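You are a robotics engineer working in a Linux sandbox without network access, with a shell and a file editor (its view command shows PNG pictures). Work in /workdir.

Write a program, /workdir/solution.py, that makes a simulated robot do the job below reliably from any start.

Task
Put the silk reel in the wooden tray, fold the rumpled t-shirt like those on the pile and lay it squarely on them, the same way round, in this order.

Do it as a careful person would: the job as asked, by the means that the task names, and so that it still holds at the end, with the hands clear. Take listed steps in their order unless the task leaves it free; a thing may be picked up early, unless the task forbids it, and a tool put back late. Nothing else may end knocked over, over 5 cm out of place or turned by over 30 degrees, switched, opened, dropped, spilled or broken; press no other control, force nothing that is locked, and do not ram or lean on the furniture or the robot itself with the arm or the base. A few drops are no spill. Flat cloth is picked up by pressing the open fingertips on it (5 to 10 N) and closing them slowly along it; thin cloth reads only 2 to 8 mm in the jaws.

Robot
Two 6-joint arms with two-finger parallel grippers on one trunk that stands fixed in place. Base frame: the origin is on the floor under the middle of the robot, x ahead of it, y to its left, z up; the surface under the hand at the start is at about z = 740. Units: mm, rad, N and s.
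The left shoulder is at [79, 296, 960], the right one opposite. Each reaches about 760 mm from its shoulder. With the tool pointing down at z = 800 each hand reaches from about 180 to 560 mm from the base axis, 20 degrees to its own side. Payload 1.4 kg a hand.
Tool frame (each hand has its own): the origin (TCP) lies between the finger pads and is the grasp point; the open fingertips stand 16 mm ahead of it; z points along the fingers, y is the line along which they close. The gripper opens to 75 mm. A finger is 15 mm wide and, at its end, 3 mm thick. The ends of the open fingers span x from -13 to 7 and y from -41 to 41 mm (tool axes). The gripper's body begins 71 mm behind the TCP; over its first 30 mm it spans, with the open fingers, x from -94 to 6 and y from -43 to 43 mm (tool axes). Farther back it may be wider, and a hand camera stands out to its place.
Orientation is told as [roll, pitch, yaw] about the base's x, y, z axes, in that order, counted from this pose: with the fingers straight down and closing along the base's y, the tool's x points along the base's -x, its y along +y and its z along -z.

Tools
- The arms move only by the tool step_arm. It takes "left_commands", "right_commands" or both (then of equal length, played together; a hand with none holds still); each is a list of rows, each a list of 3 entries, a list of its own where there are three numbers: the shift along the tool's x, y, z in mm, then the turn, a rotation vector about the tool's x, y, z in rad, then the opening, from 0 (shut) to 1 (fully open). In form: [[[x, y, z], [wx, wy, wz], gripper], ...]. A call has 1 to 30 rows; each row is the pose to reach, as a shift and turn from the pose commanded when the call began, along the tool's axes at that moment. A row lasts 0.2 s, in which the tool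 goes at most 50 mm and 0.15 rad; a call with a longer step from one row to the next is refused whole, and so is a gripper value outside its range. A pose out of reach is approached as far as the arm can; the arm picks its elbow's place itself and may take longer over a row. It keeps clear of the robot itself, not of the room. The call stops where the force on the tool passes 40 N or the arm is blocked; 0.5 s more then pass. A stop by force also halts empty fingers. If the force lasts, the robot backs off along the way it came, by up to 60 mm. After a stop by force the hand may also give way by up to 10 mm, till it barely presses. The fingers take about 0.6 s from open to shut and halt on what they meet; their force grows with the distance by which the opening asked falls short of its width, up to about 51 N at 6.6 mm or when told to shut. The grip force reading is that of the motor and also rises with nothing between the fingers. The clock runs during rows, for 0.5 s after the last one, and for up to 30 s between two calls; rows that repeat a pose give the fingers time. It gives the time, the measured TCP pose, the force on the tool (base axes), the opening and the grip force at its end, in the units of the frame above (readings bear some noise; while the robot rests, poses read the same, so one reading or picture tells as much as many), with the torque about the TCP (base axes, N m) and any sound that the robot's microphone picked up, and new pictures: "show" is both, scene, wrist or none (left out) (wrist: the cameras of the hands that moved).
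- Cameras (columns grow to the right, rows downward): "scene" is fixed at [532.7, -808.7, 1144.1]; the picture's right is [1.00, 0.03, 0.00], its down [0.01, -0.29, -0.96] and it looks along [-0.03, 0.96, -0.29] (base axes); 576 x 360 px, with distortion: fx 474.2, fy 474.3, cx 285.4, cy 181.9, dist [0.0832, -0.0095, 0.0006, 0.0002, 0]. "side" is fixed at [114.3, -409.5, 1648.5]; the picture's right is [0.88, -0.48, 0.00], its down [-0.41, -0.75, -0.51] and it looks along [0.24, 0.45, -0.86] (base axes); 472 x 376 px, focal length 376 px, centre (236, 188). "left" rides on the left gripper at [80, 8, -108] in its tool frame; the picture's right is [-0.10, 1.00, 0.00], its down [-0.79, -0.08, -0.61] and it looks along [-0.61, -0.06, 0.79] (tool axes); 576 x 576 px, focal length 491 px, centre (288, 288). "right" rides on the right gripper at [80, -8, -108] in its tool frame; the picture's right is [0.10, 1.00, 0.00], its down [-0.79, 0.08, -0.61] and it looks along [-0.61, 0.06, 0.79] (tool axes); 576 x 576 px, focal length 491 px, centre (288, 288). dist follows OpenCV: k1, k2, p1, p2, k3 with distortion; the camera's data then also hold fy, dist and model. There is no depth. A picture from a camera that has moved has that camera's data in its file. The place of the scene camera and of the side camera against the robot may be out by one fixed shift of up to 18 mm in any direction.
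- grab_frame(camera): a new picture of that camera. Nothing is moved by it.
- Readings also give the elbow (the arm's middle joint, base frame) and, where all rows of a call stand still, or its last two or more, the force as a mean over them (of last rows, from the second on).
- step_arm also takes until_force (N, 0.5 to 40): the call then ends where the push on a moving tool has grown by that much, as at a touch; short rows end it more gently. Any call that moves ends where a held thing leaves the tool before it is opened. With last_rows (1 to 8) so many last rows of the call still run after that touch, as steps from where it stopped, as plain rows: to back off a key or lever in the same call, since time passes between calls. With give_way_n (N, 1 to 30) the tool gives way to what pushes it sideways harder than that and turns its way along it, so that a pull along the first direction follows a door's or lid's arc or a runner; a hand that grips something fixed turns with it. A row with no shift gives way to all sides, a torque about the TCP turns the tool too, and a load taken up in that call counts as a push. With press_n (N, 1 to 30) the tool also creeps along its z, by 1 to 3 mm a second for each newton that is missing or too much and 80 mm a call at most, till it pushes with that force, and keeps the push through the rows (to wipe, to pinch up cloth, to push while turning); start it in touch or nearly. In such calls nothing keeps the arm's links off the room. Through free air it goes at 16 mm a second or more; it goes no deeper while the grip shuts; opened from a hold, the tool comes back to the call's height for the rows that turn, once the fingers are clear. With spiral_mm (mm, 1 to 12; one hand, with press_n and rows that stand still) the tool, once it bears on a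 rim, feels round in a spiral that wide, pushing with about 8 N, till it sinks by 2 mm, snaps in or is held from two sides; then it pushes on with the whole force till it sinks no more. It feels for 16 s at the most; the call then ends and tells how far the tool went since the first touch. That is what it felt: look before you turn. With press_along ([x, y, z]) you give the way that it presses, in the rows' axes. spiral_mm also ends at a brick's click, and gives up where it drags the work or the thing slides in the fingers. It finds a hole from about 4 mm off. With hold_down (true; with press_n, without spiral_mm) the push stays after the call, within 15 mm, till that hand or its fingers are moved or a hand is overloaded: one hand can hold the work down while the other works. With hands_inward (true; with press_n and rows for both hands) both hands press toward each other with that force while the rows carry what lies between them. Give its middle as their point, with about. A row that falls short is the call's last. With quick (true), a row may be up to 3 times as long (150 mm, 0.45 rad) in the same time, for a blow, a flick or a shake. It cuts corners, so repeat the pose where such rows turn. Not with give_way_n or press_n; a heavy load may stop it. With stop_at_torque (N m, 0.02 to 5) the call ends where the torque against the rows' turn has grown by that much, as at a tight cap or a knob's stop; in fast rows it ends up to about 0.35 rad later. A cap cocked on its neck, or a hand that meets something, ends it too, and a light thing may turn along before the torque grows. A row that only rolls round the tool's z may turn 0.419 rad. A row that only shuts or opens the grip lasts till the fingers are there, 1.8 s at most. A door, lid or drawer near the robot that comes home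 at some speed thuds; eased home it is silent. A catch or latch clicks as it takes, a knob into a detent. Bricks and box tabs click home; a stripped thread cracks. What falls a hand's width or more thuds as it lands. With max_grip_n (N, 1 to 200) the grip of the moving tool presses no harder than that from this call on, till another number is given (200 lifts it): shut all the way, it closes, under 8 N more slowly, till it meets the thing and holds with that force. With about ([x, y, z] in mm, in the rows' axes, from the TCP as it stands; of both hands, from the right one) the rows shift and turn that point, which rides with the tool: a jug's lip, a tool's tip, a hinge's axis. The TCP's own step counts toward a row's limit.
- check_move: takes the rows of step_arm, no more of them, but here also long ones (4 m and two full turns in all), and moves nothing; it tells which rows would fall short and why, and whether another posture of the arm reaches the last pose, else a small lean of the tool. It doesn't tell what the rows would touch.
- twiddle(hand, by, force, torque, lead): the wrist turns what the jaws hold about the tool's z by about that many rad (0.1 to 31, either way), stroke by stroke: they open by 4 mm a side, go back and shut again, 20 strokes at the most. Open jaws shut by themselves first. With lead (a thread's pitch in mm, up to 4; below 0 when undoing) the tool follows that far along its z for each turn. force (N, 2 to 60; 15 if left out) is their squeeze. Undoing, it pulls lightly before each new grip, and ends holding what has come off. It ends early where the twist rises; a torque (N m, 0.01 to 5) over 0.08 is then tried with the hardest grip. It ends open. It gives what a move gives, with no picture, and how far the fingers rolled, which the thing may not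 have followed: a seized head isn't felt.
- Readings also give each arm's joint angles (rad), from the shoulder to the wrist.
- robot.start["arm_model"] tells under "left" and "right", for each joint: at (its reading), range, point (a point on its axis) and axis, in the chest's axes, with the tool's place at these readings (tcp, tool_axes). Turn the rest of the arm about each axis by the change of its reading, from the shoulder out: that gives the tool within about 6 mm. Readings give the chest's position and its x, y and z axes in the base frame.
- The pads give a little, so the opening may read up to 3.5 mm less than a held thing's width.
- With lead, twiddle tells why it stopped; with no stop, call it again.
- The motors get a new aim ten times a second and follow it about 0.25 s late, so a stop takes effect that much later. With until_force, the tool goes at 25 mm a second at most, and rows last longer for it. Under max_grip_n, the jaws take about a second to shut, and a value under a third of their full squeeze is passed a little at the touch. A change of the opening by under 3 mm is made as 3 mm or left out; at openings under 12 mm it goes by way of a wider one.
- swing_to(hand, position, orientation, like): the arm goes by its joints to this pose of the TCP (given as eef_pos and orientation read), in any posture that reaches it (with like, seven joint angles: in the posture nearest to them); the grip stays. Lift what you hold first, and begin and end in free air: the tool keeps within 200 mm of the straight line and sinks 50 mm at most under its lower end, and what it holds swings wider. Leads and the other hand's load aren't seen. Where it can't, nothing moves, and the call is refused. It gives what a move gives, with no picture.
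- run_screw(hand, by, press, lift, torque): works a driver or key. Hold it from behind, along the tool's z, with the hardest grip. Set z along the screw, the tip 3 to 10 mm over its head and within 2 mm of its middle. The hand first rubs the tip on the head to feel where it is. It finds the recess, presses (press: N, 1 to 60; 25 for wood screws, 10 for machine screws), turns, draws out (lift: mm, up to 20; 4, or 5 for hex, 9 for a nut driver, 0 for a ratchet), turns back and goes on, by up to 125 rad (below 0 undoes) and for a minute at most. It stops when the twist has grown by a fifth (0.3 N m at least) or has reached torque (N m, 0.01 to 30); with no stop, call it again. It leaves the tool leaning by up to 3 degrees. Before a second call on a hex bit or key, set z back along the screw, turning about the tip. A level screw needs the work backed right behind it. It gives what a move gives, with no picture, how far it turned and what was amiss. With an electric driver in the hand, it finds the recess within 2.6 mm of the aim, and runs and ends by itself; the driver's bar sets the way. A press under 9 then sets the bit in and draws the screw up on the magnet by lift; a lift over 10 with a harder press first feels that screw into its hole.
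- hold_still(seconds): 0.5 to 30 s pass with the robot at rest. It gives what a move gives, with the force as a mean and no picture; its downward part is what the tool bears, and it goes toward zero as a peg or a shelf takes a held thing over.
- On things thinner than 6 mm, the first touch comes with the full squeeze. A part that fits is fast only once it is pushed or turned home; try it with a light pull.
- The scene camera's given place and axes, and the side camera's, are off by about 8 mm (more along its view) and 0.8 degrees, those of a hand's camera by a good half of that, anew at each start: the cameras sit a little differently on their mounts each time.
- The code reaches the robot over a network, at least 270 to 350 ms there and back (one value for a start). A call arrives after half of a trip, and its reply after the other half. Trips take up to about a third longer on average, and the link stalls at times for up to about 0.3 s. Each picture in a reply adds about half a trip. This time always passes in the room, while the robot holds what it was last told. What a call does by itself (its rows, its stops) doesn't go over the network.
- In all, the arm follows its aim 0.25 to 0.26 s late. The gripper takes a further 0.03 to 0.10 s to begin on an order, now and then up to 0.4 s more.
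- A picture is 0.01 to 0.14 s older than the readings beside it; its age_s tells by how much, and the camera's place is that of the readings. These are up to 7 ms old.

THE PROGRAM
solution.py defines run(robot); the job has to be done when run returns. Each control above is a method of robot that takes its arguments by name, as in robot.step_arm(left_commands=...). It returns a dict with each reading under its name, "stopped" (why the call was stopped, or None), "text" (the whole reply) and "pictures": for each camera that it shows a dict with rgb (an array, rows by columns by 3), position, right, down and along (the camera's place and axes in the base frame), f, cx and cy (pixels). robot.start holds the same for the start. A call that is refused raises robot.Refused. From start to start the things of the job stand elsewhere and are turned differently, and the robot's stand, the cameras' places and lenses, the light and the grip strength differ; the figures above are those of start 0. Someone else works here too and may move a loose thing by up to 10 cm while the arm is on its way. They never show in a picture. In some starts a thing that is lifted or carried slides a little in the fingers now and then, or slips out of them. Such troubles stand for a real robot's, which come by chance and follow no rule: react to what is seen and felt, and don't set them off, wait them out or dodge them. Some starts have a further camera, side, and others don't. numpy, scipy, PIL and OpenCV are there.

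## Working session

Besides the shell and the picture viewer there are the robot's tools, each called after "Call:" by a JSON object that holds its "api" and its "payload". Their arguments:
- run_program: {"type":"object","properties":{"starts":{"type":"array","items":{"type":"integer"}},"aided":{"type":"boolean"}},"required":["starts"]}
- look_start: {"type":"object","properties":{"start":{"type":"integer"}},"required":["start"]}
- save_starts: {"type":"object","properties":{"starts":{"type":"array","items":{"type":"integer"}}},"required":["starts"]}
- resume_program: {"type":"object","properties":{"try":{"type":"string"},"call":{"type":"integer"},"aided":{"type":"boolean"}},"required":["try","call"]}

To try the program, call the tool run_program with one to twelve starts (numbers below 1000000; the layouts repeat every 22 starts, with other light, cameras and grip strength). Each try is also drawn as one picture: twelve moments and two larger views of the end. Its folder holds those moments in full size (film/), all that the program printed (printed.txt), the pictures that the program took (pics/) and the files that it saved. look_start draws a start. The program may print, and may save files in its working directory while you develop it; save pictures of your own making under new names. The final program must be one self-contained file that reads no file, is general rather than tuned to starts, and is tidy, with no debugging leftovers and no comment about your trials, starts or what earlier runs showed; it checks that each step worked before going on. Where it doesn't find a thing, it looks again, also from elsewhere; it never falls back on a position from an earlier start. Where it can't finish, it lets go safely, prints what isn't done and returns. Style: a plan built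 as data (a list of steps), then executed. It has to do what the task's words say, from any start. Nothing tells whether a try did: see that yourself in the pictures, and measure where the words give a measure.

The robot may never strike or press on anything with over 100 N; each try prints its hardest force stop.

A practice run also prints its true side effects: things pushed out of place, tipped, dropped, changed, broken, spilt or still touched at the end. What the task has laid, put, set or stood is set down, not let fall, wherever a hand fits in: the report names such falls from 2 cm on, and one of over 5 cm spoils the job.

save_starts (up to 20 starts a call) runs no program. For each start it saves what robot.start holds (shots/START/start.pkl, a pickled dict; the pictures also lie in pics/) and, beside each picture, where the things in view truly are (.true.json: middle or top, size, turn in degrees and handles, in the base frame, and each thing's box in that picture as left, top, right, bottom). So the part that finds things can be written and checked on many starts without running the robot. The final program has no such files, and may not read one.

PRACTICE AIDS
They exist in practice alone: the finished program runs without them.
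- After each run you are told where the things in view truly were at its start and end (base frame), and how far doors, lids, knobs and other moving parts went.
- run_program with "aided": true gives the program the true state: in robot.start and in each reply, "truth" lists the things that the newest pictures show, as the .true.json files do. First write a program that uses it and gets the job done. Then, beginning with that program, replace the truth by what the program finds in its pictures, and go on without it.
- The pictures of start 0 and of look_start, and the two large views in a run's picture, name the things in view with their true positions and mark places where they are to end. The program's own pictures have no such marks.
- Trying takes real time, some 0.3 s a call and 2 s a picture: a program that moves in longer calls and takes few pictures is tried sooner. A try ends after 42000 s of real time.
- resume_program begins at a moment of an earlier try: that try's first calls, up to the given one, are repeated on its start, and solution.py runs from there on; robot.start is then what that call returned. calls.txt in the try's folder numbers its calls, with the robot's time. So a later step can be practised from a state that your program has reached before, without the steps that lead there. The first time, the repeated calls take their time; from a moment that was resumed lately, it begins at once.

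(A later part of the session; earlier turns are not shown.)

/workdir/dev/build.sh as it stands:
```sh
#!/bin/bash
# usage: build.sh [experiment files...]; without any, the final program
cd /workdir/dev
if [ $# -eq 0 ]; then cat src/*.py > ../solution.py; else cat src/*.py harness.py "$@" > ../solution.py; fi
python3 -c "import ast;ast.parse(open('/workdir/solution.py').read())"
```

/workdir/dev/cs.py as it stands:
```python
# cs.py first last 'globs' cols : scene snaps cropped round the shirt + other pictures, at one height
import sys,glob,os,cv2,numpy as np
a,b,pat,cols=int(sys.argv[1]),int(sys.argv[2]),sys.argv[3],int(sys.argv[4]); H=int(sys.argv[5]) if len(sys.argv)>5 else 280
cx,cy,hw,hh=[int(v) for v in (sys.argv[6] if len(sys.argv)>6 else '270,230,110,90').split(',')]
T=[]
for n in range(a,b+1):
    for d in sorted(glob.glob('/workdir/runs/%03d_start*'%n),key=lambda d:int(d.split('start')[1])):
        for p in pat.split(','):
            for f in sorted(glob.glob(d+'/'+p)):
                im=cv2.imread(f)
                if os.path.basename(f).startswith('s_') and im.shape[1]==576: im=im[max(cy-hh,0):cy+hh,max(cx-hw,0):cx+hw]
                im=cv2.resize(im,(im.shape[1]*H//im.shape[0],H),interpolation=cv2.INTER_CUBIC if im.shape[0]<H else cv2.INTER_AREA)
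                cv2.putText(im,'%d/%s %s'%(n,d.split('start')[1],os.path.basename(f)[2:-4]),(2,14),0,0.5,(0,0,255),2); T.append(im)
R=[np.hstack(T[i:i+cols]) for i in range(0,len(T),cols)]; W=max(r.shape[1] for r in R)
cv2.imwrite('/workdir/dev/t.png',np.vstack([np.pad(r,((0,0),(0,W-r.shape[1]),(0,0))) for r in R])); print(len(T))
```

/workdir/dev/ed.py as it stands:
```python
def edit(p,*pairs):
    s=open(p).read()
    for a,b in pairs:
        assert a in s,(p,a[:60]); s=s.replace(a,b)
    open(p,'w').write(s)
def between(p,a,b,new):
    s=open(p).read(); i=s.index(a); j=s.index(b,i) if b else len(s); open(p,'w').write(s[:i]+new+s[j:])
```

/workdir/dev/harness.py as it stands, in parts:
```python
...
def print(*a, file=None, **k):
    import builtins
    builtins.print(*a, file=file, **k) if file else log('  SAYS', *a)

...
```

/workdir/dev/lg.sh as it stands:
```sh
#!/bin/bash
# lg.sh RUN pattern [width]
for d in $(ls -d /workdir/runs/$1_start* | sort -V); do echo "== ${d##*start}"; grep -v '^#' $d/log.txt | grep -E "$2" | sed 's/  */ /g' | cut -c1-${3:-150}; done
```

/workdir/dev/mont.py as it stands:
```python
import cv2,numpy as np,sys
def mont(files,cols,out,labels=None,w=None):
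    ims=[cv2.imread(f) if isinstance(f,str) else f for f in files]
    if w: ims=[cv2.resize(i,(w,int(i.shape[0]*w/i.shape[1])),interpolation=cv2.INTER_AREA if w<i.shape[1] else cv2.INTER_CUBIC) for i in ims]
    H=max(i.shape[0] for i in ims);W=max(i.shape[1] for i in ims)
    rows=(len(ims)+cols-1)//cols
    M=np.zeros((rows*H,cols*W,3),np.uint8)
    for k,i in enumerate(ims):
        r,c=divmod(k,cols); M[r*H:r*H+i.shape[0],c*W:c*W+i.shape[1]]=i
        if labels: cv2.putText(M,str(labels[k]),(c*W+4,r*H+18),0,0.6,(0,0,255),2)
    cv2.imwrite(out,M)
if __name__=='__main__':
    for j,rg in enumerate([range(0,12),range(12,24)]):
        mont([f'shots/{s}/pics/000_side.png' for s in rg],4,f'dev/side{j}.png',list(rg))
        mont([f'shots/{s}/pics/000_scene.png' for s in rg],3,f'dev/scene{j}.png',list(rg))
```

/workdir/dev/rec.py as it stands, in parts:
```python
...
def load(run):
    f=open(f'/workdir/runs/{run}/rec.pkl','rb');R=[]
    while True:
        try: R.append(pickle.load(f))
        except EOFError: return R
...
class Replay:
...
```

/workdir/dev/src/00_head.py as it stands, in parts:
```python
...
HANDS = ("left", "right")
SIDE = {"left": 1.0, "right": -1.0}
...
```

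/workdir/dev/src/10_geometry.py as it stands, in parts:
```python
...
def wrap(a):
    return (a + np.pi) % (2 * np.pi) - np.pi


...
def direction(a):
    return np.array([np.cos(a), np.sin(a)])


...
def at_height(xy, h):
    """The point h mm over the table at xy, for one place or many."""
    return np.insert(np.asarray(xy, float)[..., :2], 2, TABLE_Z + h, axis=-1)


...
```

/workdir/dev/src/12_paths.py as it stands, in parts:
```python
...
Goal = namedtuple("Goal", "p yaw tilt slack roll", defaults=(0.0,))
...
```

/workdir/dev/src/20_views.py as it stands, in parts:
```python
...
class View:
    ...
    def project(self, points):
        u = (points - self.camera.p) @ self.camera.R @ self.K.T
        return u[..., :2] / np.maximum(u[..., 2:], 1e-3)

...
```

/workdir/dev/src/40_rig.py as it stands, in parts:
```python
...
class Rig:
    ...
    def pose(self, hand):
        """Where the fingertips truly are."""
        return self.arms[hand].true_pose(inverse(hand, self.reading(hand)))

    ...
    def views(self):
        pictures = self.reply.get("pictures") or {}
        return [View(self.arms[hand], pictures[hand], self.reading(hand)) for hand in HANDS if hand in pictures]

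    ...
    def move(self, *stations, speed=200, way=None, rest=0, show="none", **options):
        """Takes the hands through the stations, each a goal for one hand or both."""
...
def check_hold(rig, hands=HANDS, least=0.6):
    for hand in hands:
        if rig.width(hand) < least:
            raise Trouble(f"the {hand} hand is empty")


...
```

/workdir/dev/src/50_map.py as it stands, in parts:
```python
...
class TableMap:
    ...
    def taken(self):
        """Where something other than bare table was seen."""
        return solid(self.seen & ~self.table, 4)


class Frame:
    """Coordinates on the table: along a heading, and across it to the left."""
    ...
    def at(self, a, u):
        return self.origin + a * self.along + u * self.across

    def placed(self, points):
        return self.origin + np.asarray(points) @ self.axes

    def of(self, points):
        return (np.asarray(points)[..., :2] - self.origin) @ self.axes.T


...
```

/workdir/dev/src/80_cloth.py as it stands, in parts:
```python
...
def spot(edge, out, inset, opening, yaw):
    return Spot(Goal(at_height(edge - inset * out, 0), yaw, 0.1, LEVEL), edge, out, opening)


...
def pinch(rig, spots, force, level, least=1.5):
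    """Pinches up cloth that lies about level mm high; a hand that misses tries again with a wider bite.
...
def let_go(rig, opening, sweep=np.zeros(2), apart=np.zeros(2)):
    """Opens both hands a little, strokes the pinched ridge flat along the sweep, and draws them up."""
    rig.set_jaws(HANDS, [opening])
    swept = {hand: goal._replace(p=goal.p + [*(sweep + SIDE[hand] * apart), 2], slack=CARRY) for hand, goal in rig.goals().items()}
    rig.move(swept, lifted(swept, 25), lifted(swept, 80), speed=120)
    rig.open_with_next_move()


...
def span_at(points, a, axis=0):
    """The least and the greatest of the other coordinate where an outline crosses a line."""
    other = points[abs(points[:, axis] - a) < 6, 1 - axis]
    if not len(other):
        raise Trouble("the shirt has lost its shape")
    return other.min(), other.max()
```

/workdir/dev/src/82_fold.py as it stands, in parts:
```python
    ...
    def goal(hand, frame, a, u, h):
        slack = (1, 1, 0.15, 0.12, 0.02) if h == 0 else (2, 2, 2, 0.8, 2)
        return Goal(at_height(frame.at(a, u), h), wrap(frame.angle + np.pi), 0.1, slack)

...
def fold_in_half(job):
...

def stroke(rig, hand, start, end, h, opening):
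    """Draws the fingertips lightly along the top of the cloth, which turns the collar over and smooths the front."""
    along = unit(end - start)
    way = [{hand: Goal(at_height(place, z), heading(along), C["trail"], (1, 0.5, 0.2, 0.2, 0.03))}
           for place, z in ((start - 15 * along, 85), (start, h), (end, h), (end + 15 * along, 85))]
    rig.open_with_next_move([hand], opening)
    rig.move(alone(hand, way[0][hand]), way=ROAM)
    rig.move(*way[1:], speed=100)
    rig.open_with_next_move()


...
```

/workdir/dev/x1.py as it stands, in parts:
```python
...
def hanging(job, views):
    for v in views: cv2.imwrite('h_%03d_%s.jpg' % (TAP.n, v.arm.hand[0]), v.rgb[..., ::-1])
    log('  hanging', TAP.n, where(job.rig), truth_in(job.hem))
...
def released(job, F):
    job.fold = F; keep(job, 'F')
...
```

View /workdir/dev/t.png

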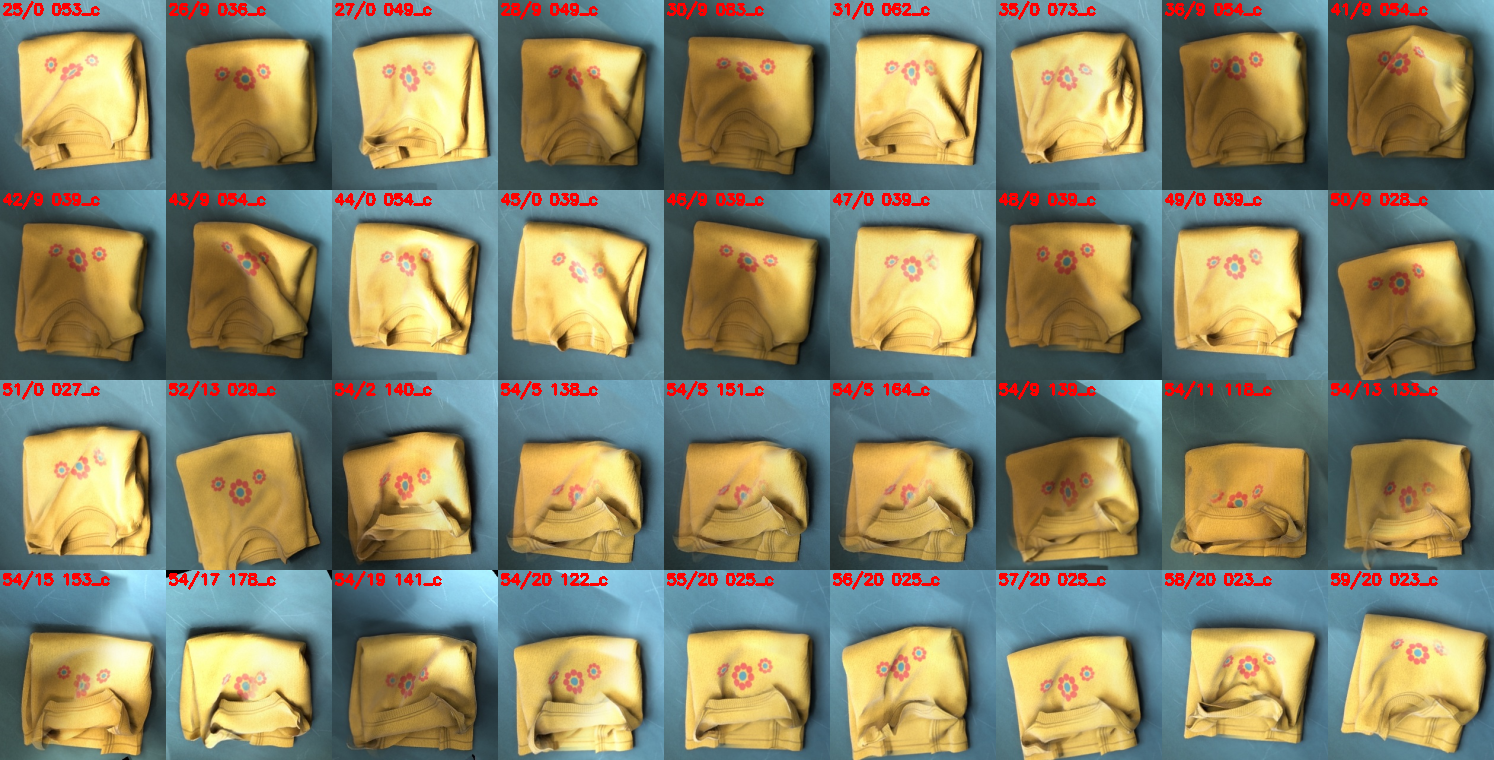

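```bash
cd /workdir/dev && ./lg.sh 019 'place' 100 | paste - - | head -12; ./lg.sh 054 'place' 100 | paste - - | head -12; for n in 042 046 047 050 051 052 053 054 056 058 059; do echo "#### $n"; ./lg.sh $n 'pinch|hold|SAYS' 150 | tail -$([ $n = 054 ] && echo 5 || echo 4); done; sed -n '/^def fold_in_half/,/^def is_folded/p' ../runs/047_start0/solution.py; grep -n '^C = ' -A3 ../runs/047_start0/solution.py
```

```text
== 0	 place -125 [540,70]
== 1	 place -145 [520,110]
== 2	 place -125 [540,50]
== 3	 place -125 [540,-30]
== 5	== 9
 place -125 [540,-30]	== 11
 place -125 [520,110]	== 13
 place -125 [540,-10]	== 15
 place -125 [540,-30]	== 17
== 19	 place -145 [520,110]
== 20	 place -125 [540,-30]
== 0	 place -165 [480,10]
 place -165 [480,10]	 place -165 [480,10]
== 1	== 2
 place -125 [560,30]	== 3
== 5	 place -125 [560,50]
== 9	 place -125 [560,10]
== 11	 place -135 [540,110]
== 13	 place -125 [560,10]
== 15	 place -145 [540,30]
== 17	 place -165 [480,10]
== 19	 place -155 [520,90]
== 20	 place -135 [540,-10]
#### 042
== 9
 pinch l+0 l off[3,2,4] ang[-36,13,4] w4.2
 pinch r-2 r off[5,3,1] ang[-35,-5,1] w4.2
 hold l off[-1,-2,1] ang[-42,34,14] w1.6 r off[1,-1,3] ang[-46,5,23] w1.8
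#### 046
== 9
 pinch l+4 l off[3,-5,1] ang[-144,-15,2] w2.3
 pinch r-4 r off[2,3,2] ang[-36,4,1] w3.6
 hold l off[1,-2,3] ang[-126,39,14] w2.1 r off[-2,-1,2] ang[-24,38,6] w1.8
#### 047
== 0
 pinch l+0 l off[5,-5,-1] ang[-124,-21,2] w2.7
 pinch r-2 r off[0,3,0] ang[-34,3,0] w2.4
 hold l off[2,-2,2] ang[-119,36,3] w2.6 r off[-2,0,2] ang[-18,38,21] w2.2
#### 050
== 9
 pinch l+4 r-4 l off[4,-8,1] ang[-145,-15,2] w3.1 r off[-5,3,2] ang[54,23,1] w3.6
 hold l off[5,-5,3] ang[-123,46,7] w3.1 r off[-7,0,-1] ang[59,23,-11] w3.4
#### 051
== 0
 pinch l+0 r-4 l off[4,-5,-1] ang[-128,-20,2] w3.2 r off[-6,1,0] ang[60,25,1] w3.1
 hold l off[4,-3,3] ang[-119,37,6] w3.1 r off[-5,1,1] ang[52,35,-18] w2.7
#### 052
== 13
 pinch l+0 r-4 l off[4,-5,0] ang[-129,-9,2] w4.2 r off[-8,2,-2] ang[54,10,2] w4.5
 hold l off[4,-4,5] ang[-118,47,11] w3.9 r off[-5,3,1] ang[53,26,-8] w4.2
#### 053
== 15
 pinch l+2 r-0 l off[6,-6,1] ang[-133,-6,2] w3.5 r off[-7,3,0] ang[55,12,2] w3.2
 hold l off[7,-6,4] ang[-122,49,1] w3.2 r off[-3,5,2] ang[56,21,-16] w2.9
 SAYS Could not fold it in half: left hand out of reach, approached as far as the arm can.
#### 054
 hold l off[5,-2,1] ang[47,-30,-10] w3.0 r off[-2,3,0] ang[46,22,-19] w4.2
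 pinch l+8 r-0 l off[8,-5,-4] ang[49,3,-2] w3.8 r off[-5,8,3] ang[46,42,1] w3.0
 pinch r-2 r off[-2,5,2] ang[46,42,1] w1.5
 pinch r-6 r off[-4,7,1] ang[47,41,1] w6.5
 hold l off[-2,0,-5] ang[45,26,-16] w3.0 r off[-4,2,-9] ang[47,38,4] w6.1
#### 056
== 20
 pinch l+2 r+0 l off[6,-8,3] ang[44,38,-3] w2.3 r off[-5,5,0] ang[46,28,2] w4.6
 hold l off[2,-1,1] ang[46,-30,-11] w1.5 r off[0,3,2] ang[44,23,-19] w2.7
#### 058
== 20
 pinch l+2 r+2 l off[6,-9,1] ang[44,20,-3] w2.3 r off[-4,5,-2] ang[43,4,2] w3.0
 hold l off[6,-2,3] ang[-22,18,-29] w1.9 r off[-8,5,-2] ang[100,0,-26] w3.0
#### 059
== 20
 pinch l+0 r+2 l off[6,-7,2] ang[45,31,-2] w3.4 r off[6,3,-1] ang[-61,-6,2] w1.9
 hold l off[3,-1,1] ang[48,-30,-9] w3.4 r off[-2,0,0] ang[-45,24,16] w1.9
def fold_in_half(job):
    rig, hem = job.rig, job.hem
    points, spots = hem.of(job.shirt), {}
    for hand, side in zip(HANDS, span_at(points, points[:, 0].max() - 60)):
        inward, inset, opening, rise = C[hand]
        u = side + SIDE[hand] * inward
        spots[hand] = spot(hand, hem.at(span_at(points, u, 1)[1], u), hem.along, inset, opening, rise)
    cross, sense = C.get("cross"), 1
    if cross:
        back, inset, opening, tilt0, tilt1 = cross
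        a = hem.of(spots["left"].edge)[0] - back
        s = spot("left", hem.at(a, span_at(points, a - 10)[0]), -hem.across, inset, opening)
        sense = -np.sign(direction(s.goal.yaw) @ hem.along)
        spots["left"] = s._replace(goal=s.goal._replace(tilt=sense * tilt0, slack=(0.5, 0.5, 0.1, 0.08, 0.01)))
    rig.move({"right": viewpoint("right", *PARKING)}, way=ROAM)
    taken = {"left": pinch(rig, {"left": spots["left"]}, C["force"], 8)["left"]}
    rig.arms["left"].goal = rig.arms["left"].goal._replace(slack=(0.7, 0.7, 0.2, 0.3, 1.0))
    taken.update(pinch(rig, {"right": spots["right"]}, C["force"], 6))
    held = {hand: hem.of(t.goal.p) for hand, t in taken.items()}
    own = {hand: held[hand][0] - (8 if cross and hand == "left" else t.opening / 2) for hand, t in taken.items()}
    start, length = np.mean([p[0] for p in held.values()]), np.mean(list(own.values()))

    def hold(a, h, turn):
        station = {}
        for hand, t in taken.items():
            extra = (own[hand] - length) * direction(np.pi * turn)
            place = hem.at(a + extra[0], held[hand][1] - SIDE[hand] * C["spread"] * min(3 * turn, 1))
            station[hand] = t.goal._replace(p=at_height(place, h + extra[1]), tilt=0.8 * max(turn - 0.5, 0), slack=CARRY)
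        if cross:
            station["left"] = station["left"]._replace(tilt=sense * (tilt0 + (tilt1 - tilt0) * turn), slack=(0.7, 0.7, 0.2, 0.2, 1.0))
        return station

    target, less, high = C["drag"]
    far = hem.of(job.strip.at(target, 0))[0] + length - less
    rig.move(hold(start - 4, 40, 0.1), hold(start + 0.3 * (far - start), 0.8 * high, 0.25), hold(far, high, 0.3), speed=100, rest=1)
    end = far - length + C.get("lag", 58) + C["short"]
    rig.move(*(hold(far + (end - far) * share, h, 0.3 + 0.7 * share) for share, h in (*C["arc"], (1, C["end"]))), speed=100)
    check_hold(rig)
    let_go(rig, C["gap"], -C["sweep"] * hem.along)
    job.strip = Frame(hem.at(end + 65, 0), hem.angle)


def is_folded(job):
1181:C = dict(spread=0, left=(16, 26, 30, 0.1), right=(20, 16, 26, 0), force=8, gap=22, sweep=45, end=20, short=40, drag=(-80, 40, 165),
1182-         arc=((0.2, 160), (0.42, 140), (0.62, 95), (0.82, 52)))
1183-D = dict(inset=18, opening=44, force=9, length=165, rise=0.0, gap=40)
1184-
```

```bash
cd /workdir/dev && python3 - <<'E'
from ed import *
between('src/82_fold.py','def fold_in_half','def stroke','''def fold_in_half(job):
    rig, hem = job.rig, job.hem
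    points, spots = hem.of(job.shirt), {}
    yaws = {"left": wrap(hem.angle + 0.1), "right": wrap(hem.angle + np.pi)}
    for index, hand in enumerate(HANDS):
        side = span_at(points, points[:, 0].max() - 60)[index]
        a = span_at(points, side + SIDE[hand] * 16, 1)[1] - C["back"]
        spots[hand] = spot(hem.at(a, span_at(points, a - 10)[index]), -SIDE[hand] * hem.across, C["inset"], C["opening"], yaws[hand])
    held = {hand: hem.of(taken.goal.p) for hand, taken in pinch(rig, spots, C["force"], 8).items()}
    start, aside = np.mean(list(held.values()), axis=0)

    def hold(a, h, turn, twist):
        station = {}
        for hand, (own, u) in held.items():
            ahead, higher = (own - start) * direction(np.pi * turn)
            place = at_height(hem.at(a + ahead, u + turn * C["aside"] + SIDE[hand] * C["inward"] * min(twist + 0.4, 1)), h + higher)
            station[hand] = Goal(place, yaws[hand] + SIDE[hand] * twist * C["twist"][hand == "right"], 0.1, (0.7, 0.7, 0.15, 0.4, 1.0))
        return station

    far, high, early = hem.of(job.landing)[0] + start - C["less"] + C["shorter"], C["high"], C["early"]
    rig.move(hold(start - 4, 40, 0.1, 0), hold(start + 0.3 * (far - start), 0.8 * high, 0.25, 0.7 * early), hold(far, high, 0.3, early), speed=100, rest=2, show="wrist")
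    hanging(job, rig.views())
    end = far - start + C["lag"]
    rig.move(*(hold(far + (end - far) * share, h, 0.3 + 0.7 * share, early + (1 - early) * min(1.6 * share, 1)) for share, h in (*C["arc"], (1, C["end"]))), speed=100)
    check_hold(rig)
    let_go(rig, C["gap"], -C["sweep"] * hem.along, -C["outward"] * hem.across)
    job.strip = Frame(hem.at(end + 55, 0), hem.angle)
    released(job, Frame(hem.at(end, C["aside"]), hem.angle))


''')
between('src/82_fold.py','C = dict','D = dict','''C = dict(back=18, inset=12, opening=36, force=8, gap=26, sweep=25, outward=15, end=26, lag=100, less=48, high=165, aside=0,
         twist=(1.7, 1.6), early=0.5, inward=10, shorter=-50, arc=((0.2, 160), (0.42, 140), (0.62, 95), (0.82, 52)))
''')
E
./build.sh x1.py && cat > queue.txt <<'E'
066_start0 B C TRIES=1
066_start3 B C TRIES=1
066_start13 B C TRIES=1
E
```

```text
(no output)
```

Call:
{"api": "resume_program", "payload": {"try": "066_start0", "call": 120, "aided": true}}

```text
start 0: the program ran to its end; ended at 259 s after 25 calls; force stops 0; side effects: none; picture: runs/076_start0/film.png
truly, at the start (base frame, mm): silk reel middle [666.0, -145.0, 761.0], turned -50.0 degrees; wooden tray top [285.0, 405.0, 744.0], turned -107.0 degrees; rumpled t-shirt middle [372.0, 119.0, 748.0], its own corners (two of the hem, then the upper outer ends) [[300.0, 270.0, 742.0], [173.0, 49.0, 742.0], [415.0, -121.0, 743.0], [429.0, 317.0, 741.0]], the middle of its top edge [547.0, 110.0, 742.0], 67% lying open; folded yellow t-shirt middle [338.0, -267.0, 771.0], turned -89.0 degrees; folded yellow t-shirt middle [349.0, -274.0, 750.0], turned -91.0 degrees; neck disc middle [319.0, -555.0, 744.0], turned -90.0 degrees; wooden tray middle [285.0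, 405.0, 750.0], turned -107.0 degrees
truly, at the end (base frame, mm): silk reel middle [290.0, 416.0, 766.0], turned 58.0 degrees; wooden tray top [285.0, 405.0, 744.0], turned -107.0 degrees; rumpled t-shirt middle [504.0, 11.0, 753.0], its own corners (two of the hem, then the upper outer ends) [[563.0, 109.0, 751.0], [609.0, 31.0, 746.0], [507.0, -50.0, 749.0], [437.0, 77.0, 752.0]], the middle of its top edge [580.0, 92.0, 752.0], 32% lying open; folded yellow t-shirt middle [338.0, -267.0, 771.0], turned -89.0 degrees; folded yellow t-shirt middle [349.0, -274.0, 750.0], turned -91.0 degrees; wooden tray middle [285.0, 405.0, 750.0], turned -107.0 degrees
```

Call:
{"api": "resume_program", "payload": {"try": "066_start3", "call": 98, "aided": true}}

```text
start 3: the program ran to its end; ended at 231 s after 28 calls; force stops 0; side effects: none; picture: runs/077_start3/film.png
truly, at the start (base frame, mm): silk reel middle [546.0, -187.0, 761.0], turned -90.0 degrees; wooden tray top [260.0, 352.0, 744.0], turned -127.0 degrees; rumpled t-shirt middle [408.0, 34.0, 748.0], its own corners (two of the hem, then the upper outer ends) [[295.0, 159.0, 742.0], [238.0, -90.0, 742.0], [519.0, -182.0, 743.0], [405.0, 241.0, 741.0]], the middle of its top edge [578.0, 77.0, 742.0], 67% lying open; folded yellow t-shirt middle [338.0, -367.0, 771.0], turned -89.0 degrees; folded yellow t-shirt middle [349.0, -374.0, 750.0], turned -91.0 degrees; wooden tray middle [260.0, 352.0, 750.0], turned -127.0 degrees
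truly, at the end (base frame, mm): silk reel middle [258.0, 367.0, 766.0], turned 42.0 degrees; wooden tray top [261.0, 354.0, 744.0], turned -127.0 degrees; rumpled t-shirt middle [533.0, -23.0, 753.0], its own corners (two of the hem, then the upper outer ends) [[561.0, 92.0, 751.0], [638.0, 4.0, 747.0], [531.0, -27.0, 745.0], [452.0, 6.0, 751.0]], the middle of its top edge [581.0, 90.0, 750.0], 33% lying open; folded yellow t-shirt middle [338.0, -367.0, 771.0], turned -89.0 degrees; wooden tray middle [261.0, 354.0, 750.0], turned -127.0 degrees; folded yellow t-shirt middle [349.0, -374.0, 750.0], turned -91.0 degrees
```

Call:
{"api": "resume_program", "payload": {"try": "066_start13", "call": 103, "aided": true}}

```text
start 13: the program ran to its end; ended at 242 s after 25 calls; force stops 0; side effects: none; picture: runs/078_start13/film.png
truly, at the start (base frame, mm): silk reel middle [580.0, -335.0, 761.0], turned -115.0 degrees; wooden tray top [361.0, 220.0, 744.0], turned -62.0 degrees; rumpled t-shirt middle [443.0, -45.0, 748.0], its own corners (two of the hem, then the upper outer ends) [[372.0, 107.0, 742.0], [244.0, -115.0, 742.0], [485.0, -285.0, 743.0], [501.0, 153.0, 741.0]], the middle of its top edge [618.0, -55.0, 742.0], 68% lying open; wooden tray middle [361.0, 220.0, 750.0], turned -62.0 degrees; folded yellow t-shirt middle [388.0, -467.0, 771.0], turned -89.0 degrees; folded yellow t-shirt middle [399.0, -474.0, 750.0], turned -91.0 degrees
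truly, at the end (base frame, mm): silk reel middle [364.0, 223.0, 766.0], turned -50.0 degrees; wooden tray top [361.0, 220.0, 744.0], turned -62.0 degrees; rumpled t-shirt middle [491.0, -119.0, 754.0], its own corners (two of the hem, then the upper outer ends) [[538.0, -21.0, 755.0], [581.0, -70.0, 746.0], [528.0, -150.0, 753.0], [451.0, -110.0, 752.0]], the middle of its top edge [550.0, -27.0, 759.0], 30% lying open; wooden tray middle [361.0, 220.0, 750.0], turned -62.0 degrees; folded yellow t-shirt middle [388.0, -467.0, 771.0], turned -89.0 degrees; folded yellow t-shirt middle [399.0, -474.0, 750.0], turned -91.0 degrees
```

```bash
cd /workdir/dev; for n in 076 077 078; do ./lg.sh $n 'SAYS|CHECK|pinch|seen|hang|side|hold|Trace|Error' 220; done; python3 cs.py 76 78 'h_*,o_*_c.jpg' 6 260
```

```text
== 0
 pinch l+0 r-4 l off[4,-6,-2] ang[-134,-3,2] w3.7 r off[-6,2,-2] ang[52,4,2] w4.4
 hanging 15 l off[2,-1,-2] ang[-81,21,13] w3.6 r off[-2,2,-2] ang[1,5,16] w3.9 sides [193,293,167,326] top 189 TRUE [[203,-14],[218,69],[478,-39],[451,10],[522,17]]
 hold l off[5,-3,1] ang[-25,-2,-11] w3.6 r off[-4,3,3] ang[-43,-12,32] w3.9
 seen 4 area 44 a -109..113 [-91,130] [-108,130] [-108,120] [-96,111] sides [236,166,198,199] top 39 TRUE [[-106,-8],[-81,79],[48,61],[4,-77],[-105,16]]
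 SAYS Did not manage to fold it in half.
== 3
 pinch l-2 r-12 l off[2,-7,-2] ang[-145,-14,2] w5.3 r off[-7,1,-5] ang[68,13,2] w6.4
 hanging 18 l off[3,-2,5] ang[-79,32,20] w3.1 r off[-6,3,0] ang[2,0,13] w5.9 sides [201,286,175,278] top 191 TRUE [[224,-37],[241,80],[492,-57],[444,-34],[541,-15]]
 hold l off[8,-6,-1] ang[-26,7,-6] w3.0 r off[-8,5,-4] ang[-47,-16,33] w5.7
 seen 4 area 43 a -124..102 [-75,87] [-104,132] [-93,129] [-74,123] sides [242,171,192,169] top 51 TRUE [[-94,-37],[-79,79],[15,19],[42,-62],[-106,-21]]
 SAYS Did not manage to fold it in half.
== 13
 pinch l+0 r-4 l off[5,-4,2] ang[-117,14,1] w6.0 r off[-5,4,-3] ang[56,-6,2] w4.6
 hanging 14 l off[3,0,1] ang[-71,39,-4] w3.1 r off[-4,3,-3] ang[11,6,10] w3.9 sides [181,288,154,324] top 190 TRUE [[219,-12],[226,50],[483,-44],[458,33],[533,20]]
 hold l off[3,-6,3] ang[-22,40,16] w3.1 r off[-3,2,-2] ang[-38,-8,20] w3.8
 seen 4 area 42 a -93..119 [-104,110] [-112,110] [-111,103] [-107,98] sides [212,176,197,187] top 43 TRUE [[-96,-4],[-79,59],[17,59],[26,-27],[-98,10]]
 SAYS Did not manage to fold it in half.
9
```

View /workdir/dev/t.png

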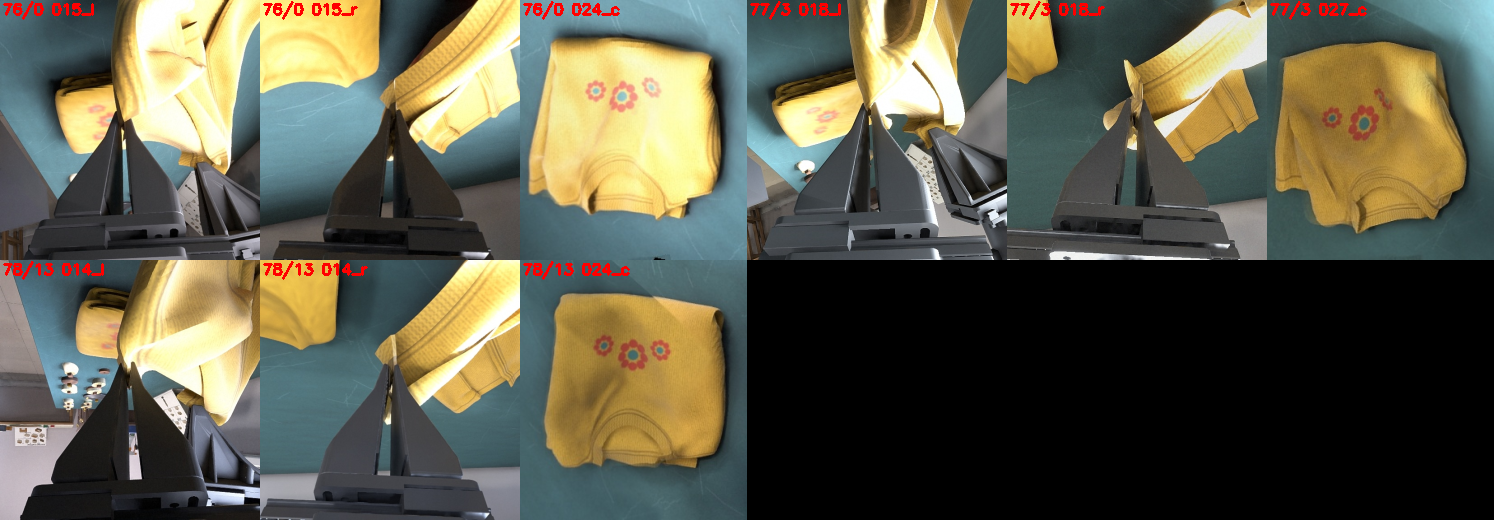

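```bash
cd /workdir/dev && python3 - <<'E'
from ed import *
edit('src/82_fold.py',('early + (1 - early) * min(1.6 * share, 1)) for share, h in (*C["arc"], (1, C["end"]))), speed=100)','tw) for (share, h), tw in zip((*C["arc"], (1, C["end"])), C["when"])), speed=100)'),
('min(twist + 0.4, 1)','min(twist + 0.4, 1)'),('early=0.5,','early=0, when=(0, 0, 0.3, 0.8, 1),'))
E
./build.sh x1.py && cat > queue.txt <<'E'
066_start0 B C TRIES=1
066_start3 B C TRIES=1
066_start0 B C TRIES=1;C.update(when=(0,0,0,0.1,1),end=34)
066_start3 B C TRIES=1;C.update(when=(0,0,0,0.1,1),end=34)
E
```

```text
(no output)
```

Call:
{"api": "resume_program", "payload": {"try": "066_start0", "call": 120, "aided": true}}

```text
start 0: the program ran to its end; ended at 260 s after 25 calls; force stops 0; side effects: none; picture: runs/079_start0/film.png
truly, at the start (base frame, mm): silk reel middle [666.0, -145.0, 761.0], turned -50.0 degrees; wooden tray top [285.0, 405.0, 744.0], turned -107.0 degrees; rumpled t-shirt middle [372.0, 119.0, 748.0], its own corners (two of the hem, then the upper outer ends) [[300.0, 270.0, 742.0], [173.0, 49.0, 742.0], [415.0, -121.0, 743.0], [429.0, 317.0, 741.0]], the middle of its top edge [547.0, 110.0, 742.0], 67% lying open; folded yellow t-shirt middle [338.0, -267.0, 771.0], turned -89.0 degrees; folded yellow t-shirt middle [349.0, -274.0, 750.0], turned -91.0 degrees; neck disc middle [319.0, -555.0, 744.0], turned -90.0 degrees; wooden tray middle [285.0, 405.0, 750.0], turned -107.0 degrees
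truly, at the end (base frame, mm): silk reel middle [290.0, 416.0, 766.0], turned 58.0 degrees; wooden tray top [285.0, 405.0, 744.0], turned -107.0 degrees; rumpled t-shirt middle [512.0, 11.0, 752.0], its own corners (two of the hem, then the upper outer ends) [[546.0, 103.0, 750.0], [598.0, 38.0, 745.0], [495.0, 64.0, 758.0], [495.0, 29.0, 752.0]], the middle of its top edge [584.0, 97.0, 744.0], 31% lying open; folded yellow t-shirt middle [338.0, -267.0, 771.0], turned -89.0 degrees; folded yellow t-shirt middle [349.0, -274.0, 750.0], turned -91.0 degrees; wooden tray middle [285.0, 405.0, 750.0], turned -107.0 degrees
```

Call:
{"api": "resume_program", "payload": {"try": "066_start3", "call": 98, "aided": true}}

```text
start 3: the program ran to its end; ended at 223 s after 28 calls; force stops 0; side effects: none; picture: runs/080_start3/film.png
truly, at the start (base frame, mm): silk reel middle [546.0, -187.0, 761.0], turned -90.0 degrees; wooden tray top [260.0, 352.0, 744.0], turned -127.0 degrees; rumpled t-shirt middle [408.0, 34.0, 748.0], its own corners (two of the hem, then the upper outer ends) [[295.0, 159.0, 742.0], [238.0, -90.0, 742.0], [519.0, -182.0, 743.0], [405.0, 241.0, 741.0]], the middle of its top edge [578.0, 77.0, 742.0], 67% lying open; folded yellow t-shirt middle [338.0, -367.0, 771.0], turned -89.0 degrees; folded yellow t-shirt middle [349.0, -374.0, 750.0], turned -91.0 degrees; wooden tray middle [260.0, 352.0, 750.0], turned -127.0 degrees
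truly, at the end (base frame, mm): silk reel middle [258.0, 367.0, 766.0], turned 42.0 degrees; wooden tray top [261.0, 354.0, 744.0], turned -127.0 degrees; rumpled t-shirt middle [528.0, -16.0, 752.0], its own corners (two of the hem, then the upper outer ends) [[539.0, 99.0, 750.0], [622.0, 18.0, 746.0], [516.0, 53.0, 757.0], [525.0, -12.0, 753.0]], the middle of its top edge [579.0, 91.0, 742.0], 31% lying open; folded yellow t-shirt middle [338.0, -367.0, 771.0], turned -89.0 degrees; wooden tray middle [261.0, 354.0, 750.0], turned -127.0 degrees; folded yellow t-shirt middle [349.0, -374.0, 750.0], turned -91.0 degrees
```

Call:
{"api": "resume_program", "payload": {"try": "066_start0", "call": 120, "aided": true}}

```text
start 0: the program ran to its end; ended at 260 s after 24 calls; force stops 0; side effects: none; picture: runs/081_start0/film.png
truly, at the start (base frame, mm): silk reel middle [666.0, -145.0, 761.0], turned -50.0 degrees; wooden tray top [285.0, 405.0, 744.0], turned -107.0 degrees; rumpled t-shirt middle [372.0, 119.0, 748.0], its own corners (two of the hem, then the upper outer ends) [[300.0, 270.0, 742.0], [173.0, 49.0, 742.0], [415.0, -121.0, 743.0], [429.0, 317.0, 741.0]], the middle of its top edge [547.0, 110.0, 742.0], 67% lying open; folded yellow t-shirt middle [338.0, -267.0, 771.0], turned -89.0 degrees; folded yellow t-shirt middle [349.0, -274.0, 750.0], turned -91.0 degrees; neck disc middle [319.0, -555.0, 744.0], turned -90.0 degrees; wooden tray middle [285.0, 405.0, 750.0], turned -107.0 degrees
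truly, at the end (base frame, mm): silk reel middle [290.0, 416.0, 766.0], turned 58.0 degrees; wooden tray top [285.0, 405.0, 744.0], turned -107.0 degrees; rumpled t-shirt middle [503.0, 22.0, 752.0], its own corners (two of the hem, then the upper outer ends) [[526.0, 113.0, 751.0], [583.0, 39.0, 745.0], [494.0, 80.0, 758.0], [523.0, 40.0, 745.0]], the middle of its top edge [580.0, 112.0, 742.0], 32% lying open; folded yellow t-shirt middle [338.0, -267.0, 771.0], turned -89.0 degrees; folded yellow t-shirt middle [349.0, -274.0, 750.0], turned -91.0 degrees; wooden tray middle [285.0, 405.0, 750.0], turned -107.0 degrees
```

Call:
{"api": "resume_program", "payload": {"try": "066_start3", "call": 98, "aided": true}}

```text
start 3: the program ran to its end; ended at 228 s after 27 calls; force stops 0; side effects: none; picture: runs/082_start3/film.png
truly, at the start (base frame, mm): silk reel middle [546.0, -187.0, 761.0], turned -90.0 degrees; wooden tray top [260.0, 352.0, 744.0], turned -127.0 degrees; rumpled t-shirt middle [408.0, 34.0, 748.0], its own corners (two of the hem, then the upper outer ends) [[295.0, 159.0, 742.0], [238.0, -90.0, 742.0], [519.0, -182.0, 743.0], [405.0, 241.0, 741.0]], the middle of its top edge [578.0, 77.0, 742.0], 67% lying open; folded yellow t-shirt middle [338.0, -367.0, 771.0], turned -89.0 degrees; folded yellow t-shirt middle [349.0, -374.0, 750.0], turned -91.0 degrees; wooden tray middle [260.0, 352.0, 750.0], turned -127.0 degrees
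truly, at the end (base frame, mm): silk reel middle [258.0, 367.0, 766.0], turned 42.0 degrees; wooden tray top [261.0, 354.0, 744.0], turned -127.0 degrees; rumpled t-shirt middle [528.0, -16.0, 752.0], its own corners (two of the hem, then the upper outer ends) [[534.0, 88.0, 751.0], [615.0, -1.0, 746.0], [508.0, 56.0, 757.0], [536.0, -16.0, 754.0]], the middle of its top edge [578.0, 102.0, 742.0], 32% lying open; folded yellow t-shirt middle [338.0, -367.0, 771.0], turned -89.0 degrees; wooden tray middle [261.0, 354.0, 750.0], turned -127.0 degrees; folded yellow t-shirt middle [349.0, -374.0, 750.0], turned -91.0 degrees
```

```bash
cd /workdir/dev; for n in 079 080 081 082; do ./lg.sh $n 'SAYS|CHECK|pinch|seen|hang|side|hold|Trace|Error' 220; done; python3 cs.py 79 82 'o_*_c.jpg' 6 300
```

```text
== 0
 pinch l-0 r-4 l off[4,-7,-2] ang[-134,-3,2] w3.9 r off[-6,3,-3] ang[52,4,2] w4.4
 hanging 14 l off[4,-2,-2] ang[-129,3,5] w3.7 r off[-3,2,-2] ang[47,6,7] w4.2 sides [193,328,143,346] top 194 TRUE [[197,-18],[209,65],[465,-47],[438,25],[524,16]]
 hold l off[6,-3,2] ang[-28,4,-25] w3.6 r off[-7,5,0] ang[-42,-11,32] w3.9
 seen 4 area 43 a -117..109 [-68,116] [-96,124] [-96,122] [-78,121] sides [216,174,194,186] top 41 TRUE [[-90,-16],[-79,66],[-27,-26],[-1,-2],[-112,16]]
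 SAYS Did not manage to fold it in half.
== 3
 pinch l-2 r-12 l off[2,-8,-2] ang[-147,-14,2] w3.0 r off[-6,1,-5] ang[68,12,1] w6.1
 hanging 18 l off[0,1,-1] ang[-128,-3,17] w2.9 r off[-2,2,-1] ang[48,7,8] w5.9 sides [202,327,123,339] top 193 TRUE [[211,-56],[225,62],[486,-66],[452,12],[542,-17]]
 hold l off[13,-5,4] ang[-30,15,-23] w2.9 r off[-12,9,1] ang[-42,-10,33] w4.2
 seen 4 area 40 a -123..105 [-69,75] [-102,115] [-93,115] [-80,113] sides [223,170,191,178] top 49 TRUE [[-85,-58],[-79,57],[-35,-45],[8,4],[-105,-23]]
== 0
 pinch l+0 r-2 l off[5,-8,-2] ang[-132,-3,2] w2.7 r off[-6,2,-2] ang[50,4,2] w4.8
 hanging 14 l off[3,-1,-2] ang[-129,3,6] w2.7 r off[-2,2,-2] ang[46,3,6] w4.4 sides [193,333,139,352] top 191 TRUE [[191,-31],[204,52],[465,-47],[460,21],[524,12]]
 hold l off[7,-5,2] ang[-32,16,-20] w2.6 r off[-5,5,0] ang[-42,-10,32] w4.1
 seen 4 area 44 a -118..109 [-105,92] [-107,112] [-99,108] [-96,106] sides [191,189,193,218] top 41 TRUE [[-84,-37],[-69,55],[-38,-38],[-29,11],[-120,2]]
 SAYS Did not manage to fold it in half.
== 3
 pinch l-2 r-12 l off[3,-8,-2] ang[-145,-14,2] w2.7 r off[-6,1,-5] ang[68,13,2] w6.1
 hanging 18 l off[0,0,0] ang[-128,-3,18] w2.7 r off[-2,1,0] ang[48,7,7] w5.9 sides [201,326,126,333] top 192 TRUE [[212,-49],[226,68],[488,-65],[453,17],[541,-17]]
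 hold l off[9,-7,3] ang[-32,10,-14] w2.9 r off[-8,6,1] ang[-42,-10,34] w5.6
 seen 4 area 41 a -136..108 [-75,65] [-96,120] [-87,121] [-79,115] sides [165,194,188,231] top 48 TRUE [[-73,-55],[-60,65],[-32,-53],[3,15],[-113,-31]]
4
```

View /workdir/dev/t.png

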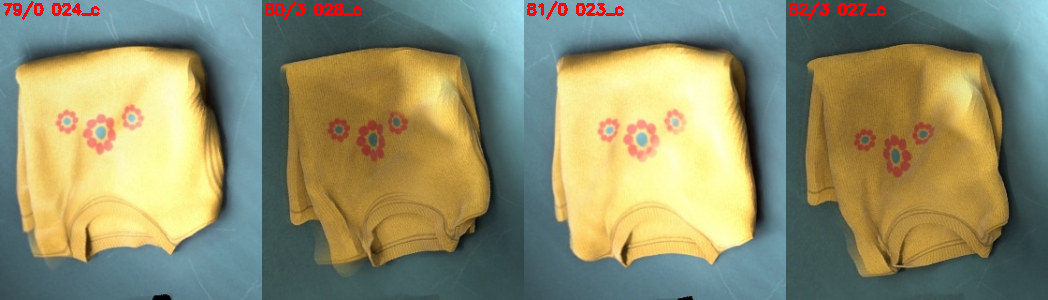

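```bash
cd /workdir && python3 - <<'E'
import pickle,glob,numpy as np
for s in range(0,40,2):
    try: d=pickle.load(open(f'shots/{s}/start.pkl','rb'))
    except Exception as e: continue
    p=d['pictures']['scene']; print(s,np.round(p['position']),np.round(p['along'],2),round(p['f']),p['rgb'].shape,np.round(p.get('dist',[0])[:2],2),'side' in d['pictures'] and np.round(d['pictures']['side']['position']))
E
cd dev; python3 cs.py 79 82 'h_*' 4 380
```

```text
0 [ 533. -809. 1144.] [-0.03  0.96 -0.29] 474 (360, 576, 3) [ 0.08 -0.01] [ 114. -410. 1648.]
2 [  87. -776. 1226.] [ 0.38  0.84 -0.38] 474 (360, 576, 3) [ 0.08 -0.01] [ 652. -852. 1761.]
4 [  701. -1065.  1386.] [-0.25  0.87 -0.43] 474 (360, 576, 3) [ 0.08 -0.01] [ 780. -470. 1547.]
6 [ 556. -755. 1266.] [-0.13  0.91 -0.4 ] 474 (360, 576, 3) [ 0.08 -0.01] [ 694.  505. 1637.]
8 [ 697. -773. 1096.] [-0.45  0.84 -0.29] 456 (360, 576, 3) [ 0.08 -0.01] [  691. -1023.  2150.]
10 [ 702. -748. 1071.] [-0.48  0.86 -0.2 ] 474 (360, 576, 3) [ 0.08 -0.01] [ 127. -467. 1624.]
12 [ 744. -730. 1211.] [-0.51  0.77 -0.39] 474 (360, 576, 3) [ 0.08 -0.01] [-137.  348. 1646.]
14 [ 579. -832. 1078.] [-0.19  0.96 -0.23] 474 (360, 576, 3) [ 0.08 -0.01] [  670. -1258.  1918.]
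16 [  58. -806. 1256.] [ 0.44  0.81 -0.4 ] 474 (360, 576, 3) [ 0.08 -0.01] [ 703. -475. 1603.]
18 [ 606. -888. 1067.] [-0.34  0.9  -0.25] 474 (360, 576, 3) [ 0.08 -0.01] [ 828.  237. 1613.]
20 [ 714. -788. 1253.] [-0.4   0.8  -0.45] 474 (360, 576, 3) [ 0.08 -0.01] [ 873. -220. 1569.]
22 [ 641. -771. 1178.] [-0.15  0.93 -0.33] 474 (360, 576, 3) [ 0.08 -0.01] [ 256. -554. 1578.]
24 [ 725. -759. 1090.] [-0.48  0.83 -0.27] 474 (360, 576, 3) [ 0.08 -0.01] [  128. -1145.  2074.]
26 [ 132. -803. 1161.] [ 0.31  0.9  -0.31] 474 (360, 576, 3) [ 0.08 -0.01] [ 769. -562. 1458.]
28 [  54. -768. 1059.] [ 0.42  0.89 -0.15] 474 (360, 576, 3) [ 0.08 -0.01] [ 633. -558. 1530.]
30 [  14. -750. 1210.] [ 0.42  0.83 -0.36] 474 (360, 576, 3) [ 0.08 -0.01] [ 612. -497. 1612.]
32 [ 638. -756. 1150.] [-0.38  0.88 -0.29] 474 (360, 576, 3) [ 0.08 -0.01] [ 587. -680. 1904.]
34 [ 602. -801. 1155.] [-0.22  0.93 -0.31] 474 (360, 576, 3) [ 0.08 -0.01] [ 707. -816. 1780.]
36 [ 656. -784. 1172.] [-0.33  0.88 -0.34] 474 (360, 576, 3) [ 0.08 -0.01] [ 774. -789. 1781.]
38 [ 719. -795. 1189.] [-0.51  0.76 -0.4 ] 453 (360, 576, 3) [ 0.08 -0.01] [  536. -1295.  1948.]
8
```

View /workdir/dev/t.png

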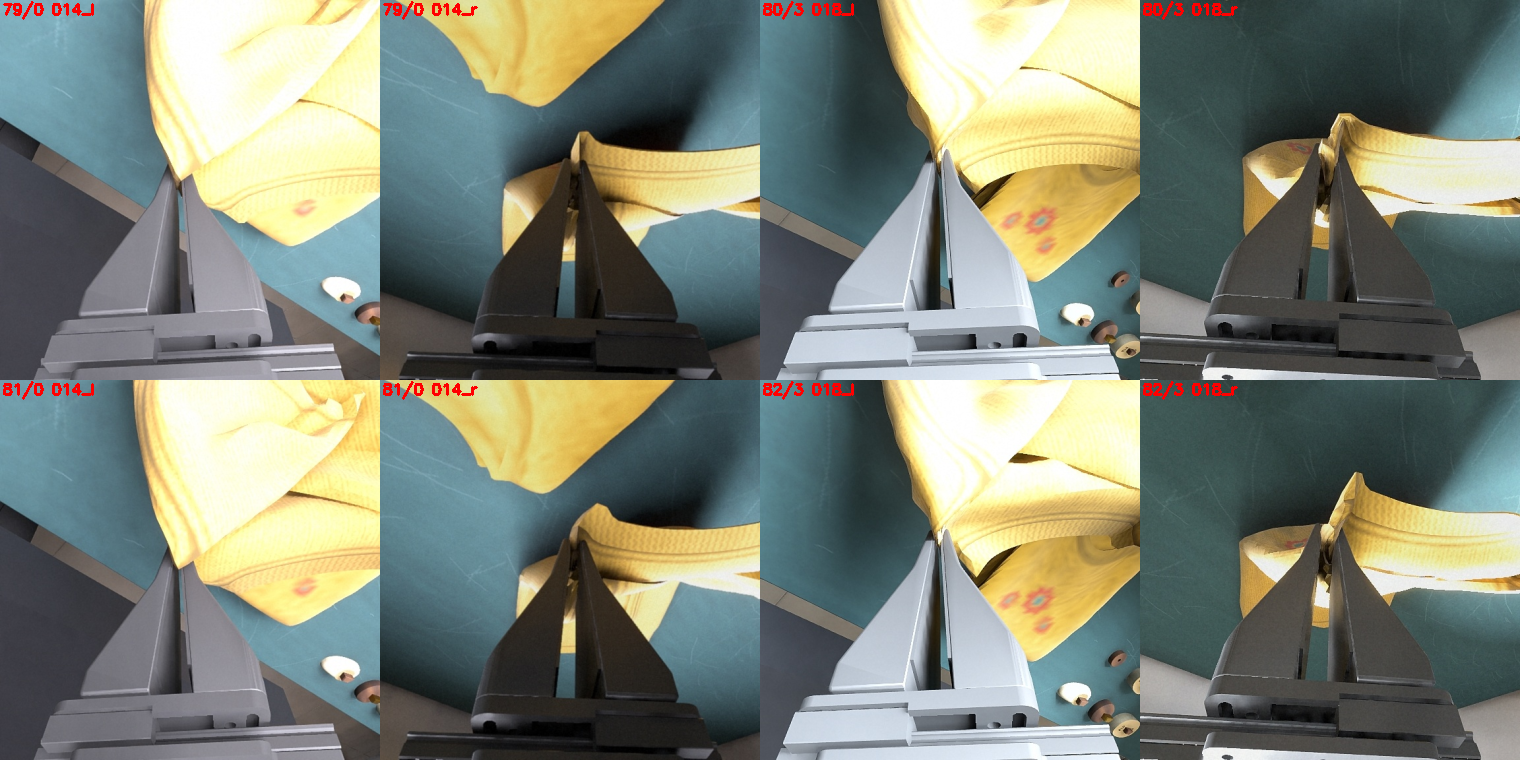

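```bash
cd /workdir/dev && cat > th.py <<'E'
from rec import *
T=[]
for n,s in ((67,0),(68,3),(69,13),(70,2),(72,3),(79,0),(80,3),(81,0)):
    run='%03d_start%d'%(n,s); R=Replay(run); k=int(glob.glob(f'/workdir/runs/{run}/h_*_r.jpg')[0].split('_')[-2])
    st=pickle.load(open(f'/workdir/runs/066_start{s}/state_B.pkl','rb'))[1]; hem=Frame(*st['hem'][1:]); pts=hem.of(st['shirt'])
    v=[v for v in R.views([k]) if v.arm.hand=='right'][0]
    tip=hem.of(R.rig.pose('right').p)
    A_,U=np.meshgrid(np.arange(tip[0]+20,tip[0]-300,-1),np.arange(200,-160,-1),indexing='ij'); P=at_height(hem.placed(np.dstack([A_,U])),5)
    im=cv2.remap(v.rgb,v.project(P).astype('f4'),None,1)[...,::-1].copy()
    for a,u in pts[pts[:,0]<90]: cv2.circle(im,(int(200-u),int(tip[0]+20-(a+tip[0]-170))),1,(255,0,0),-1)
    cv2.putText(im,'%s tip %.0f %.0f'%(run,*tip),(2,14),0,.5,(0,0,255),1); T.append(im)
cv2.imwrite('t.png',np.vstack([np.hstack(T[:4]),np.hstack(T[4:])]))
E
python3 th.py
```

```text
(no output)
```

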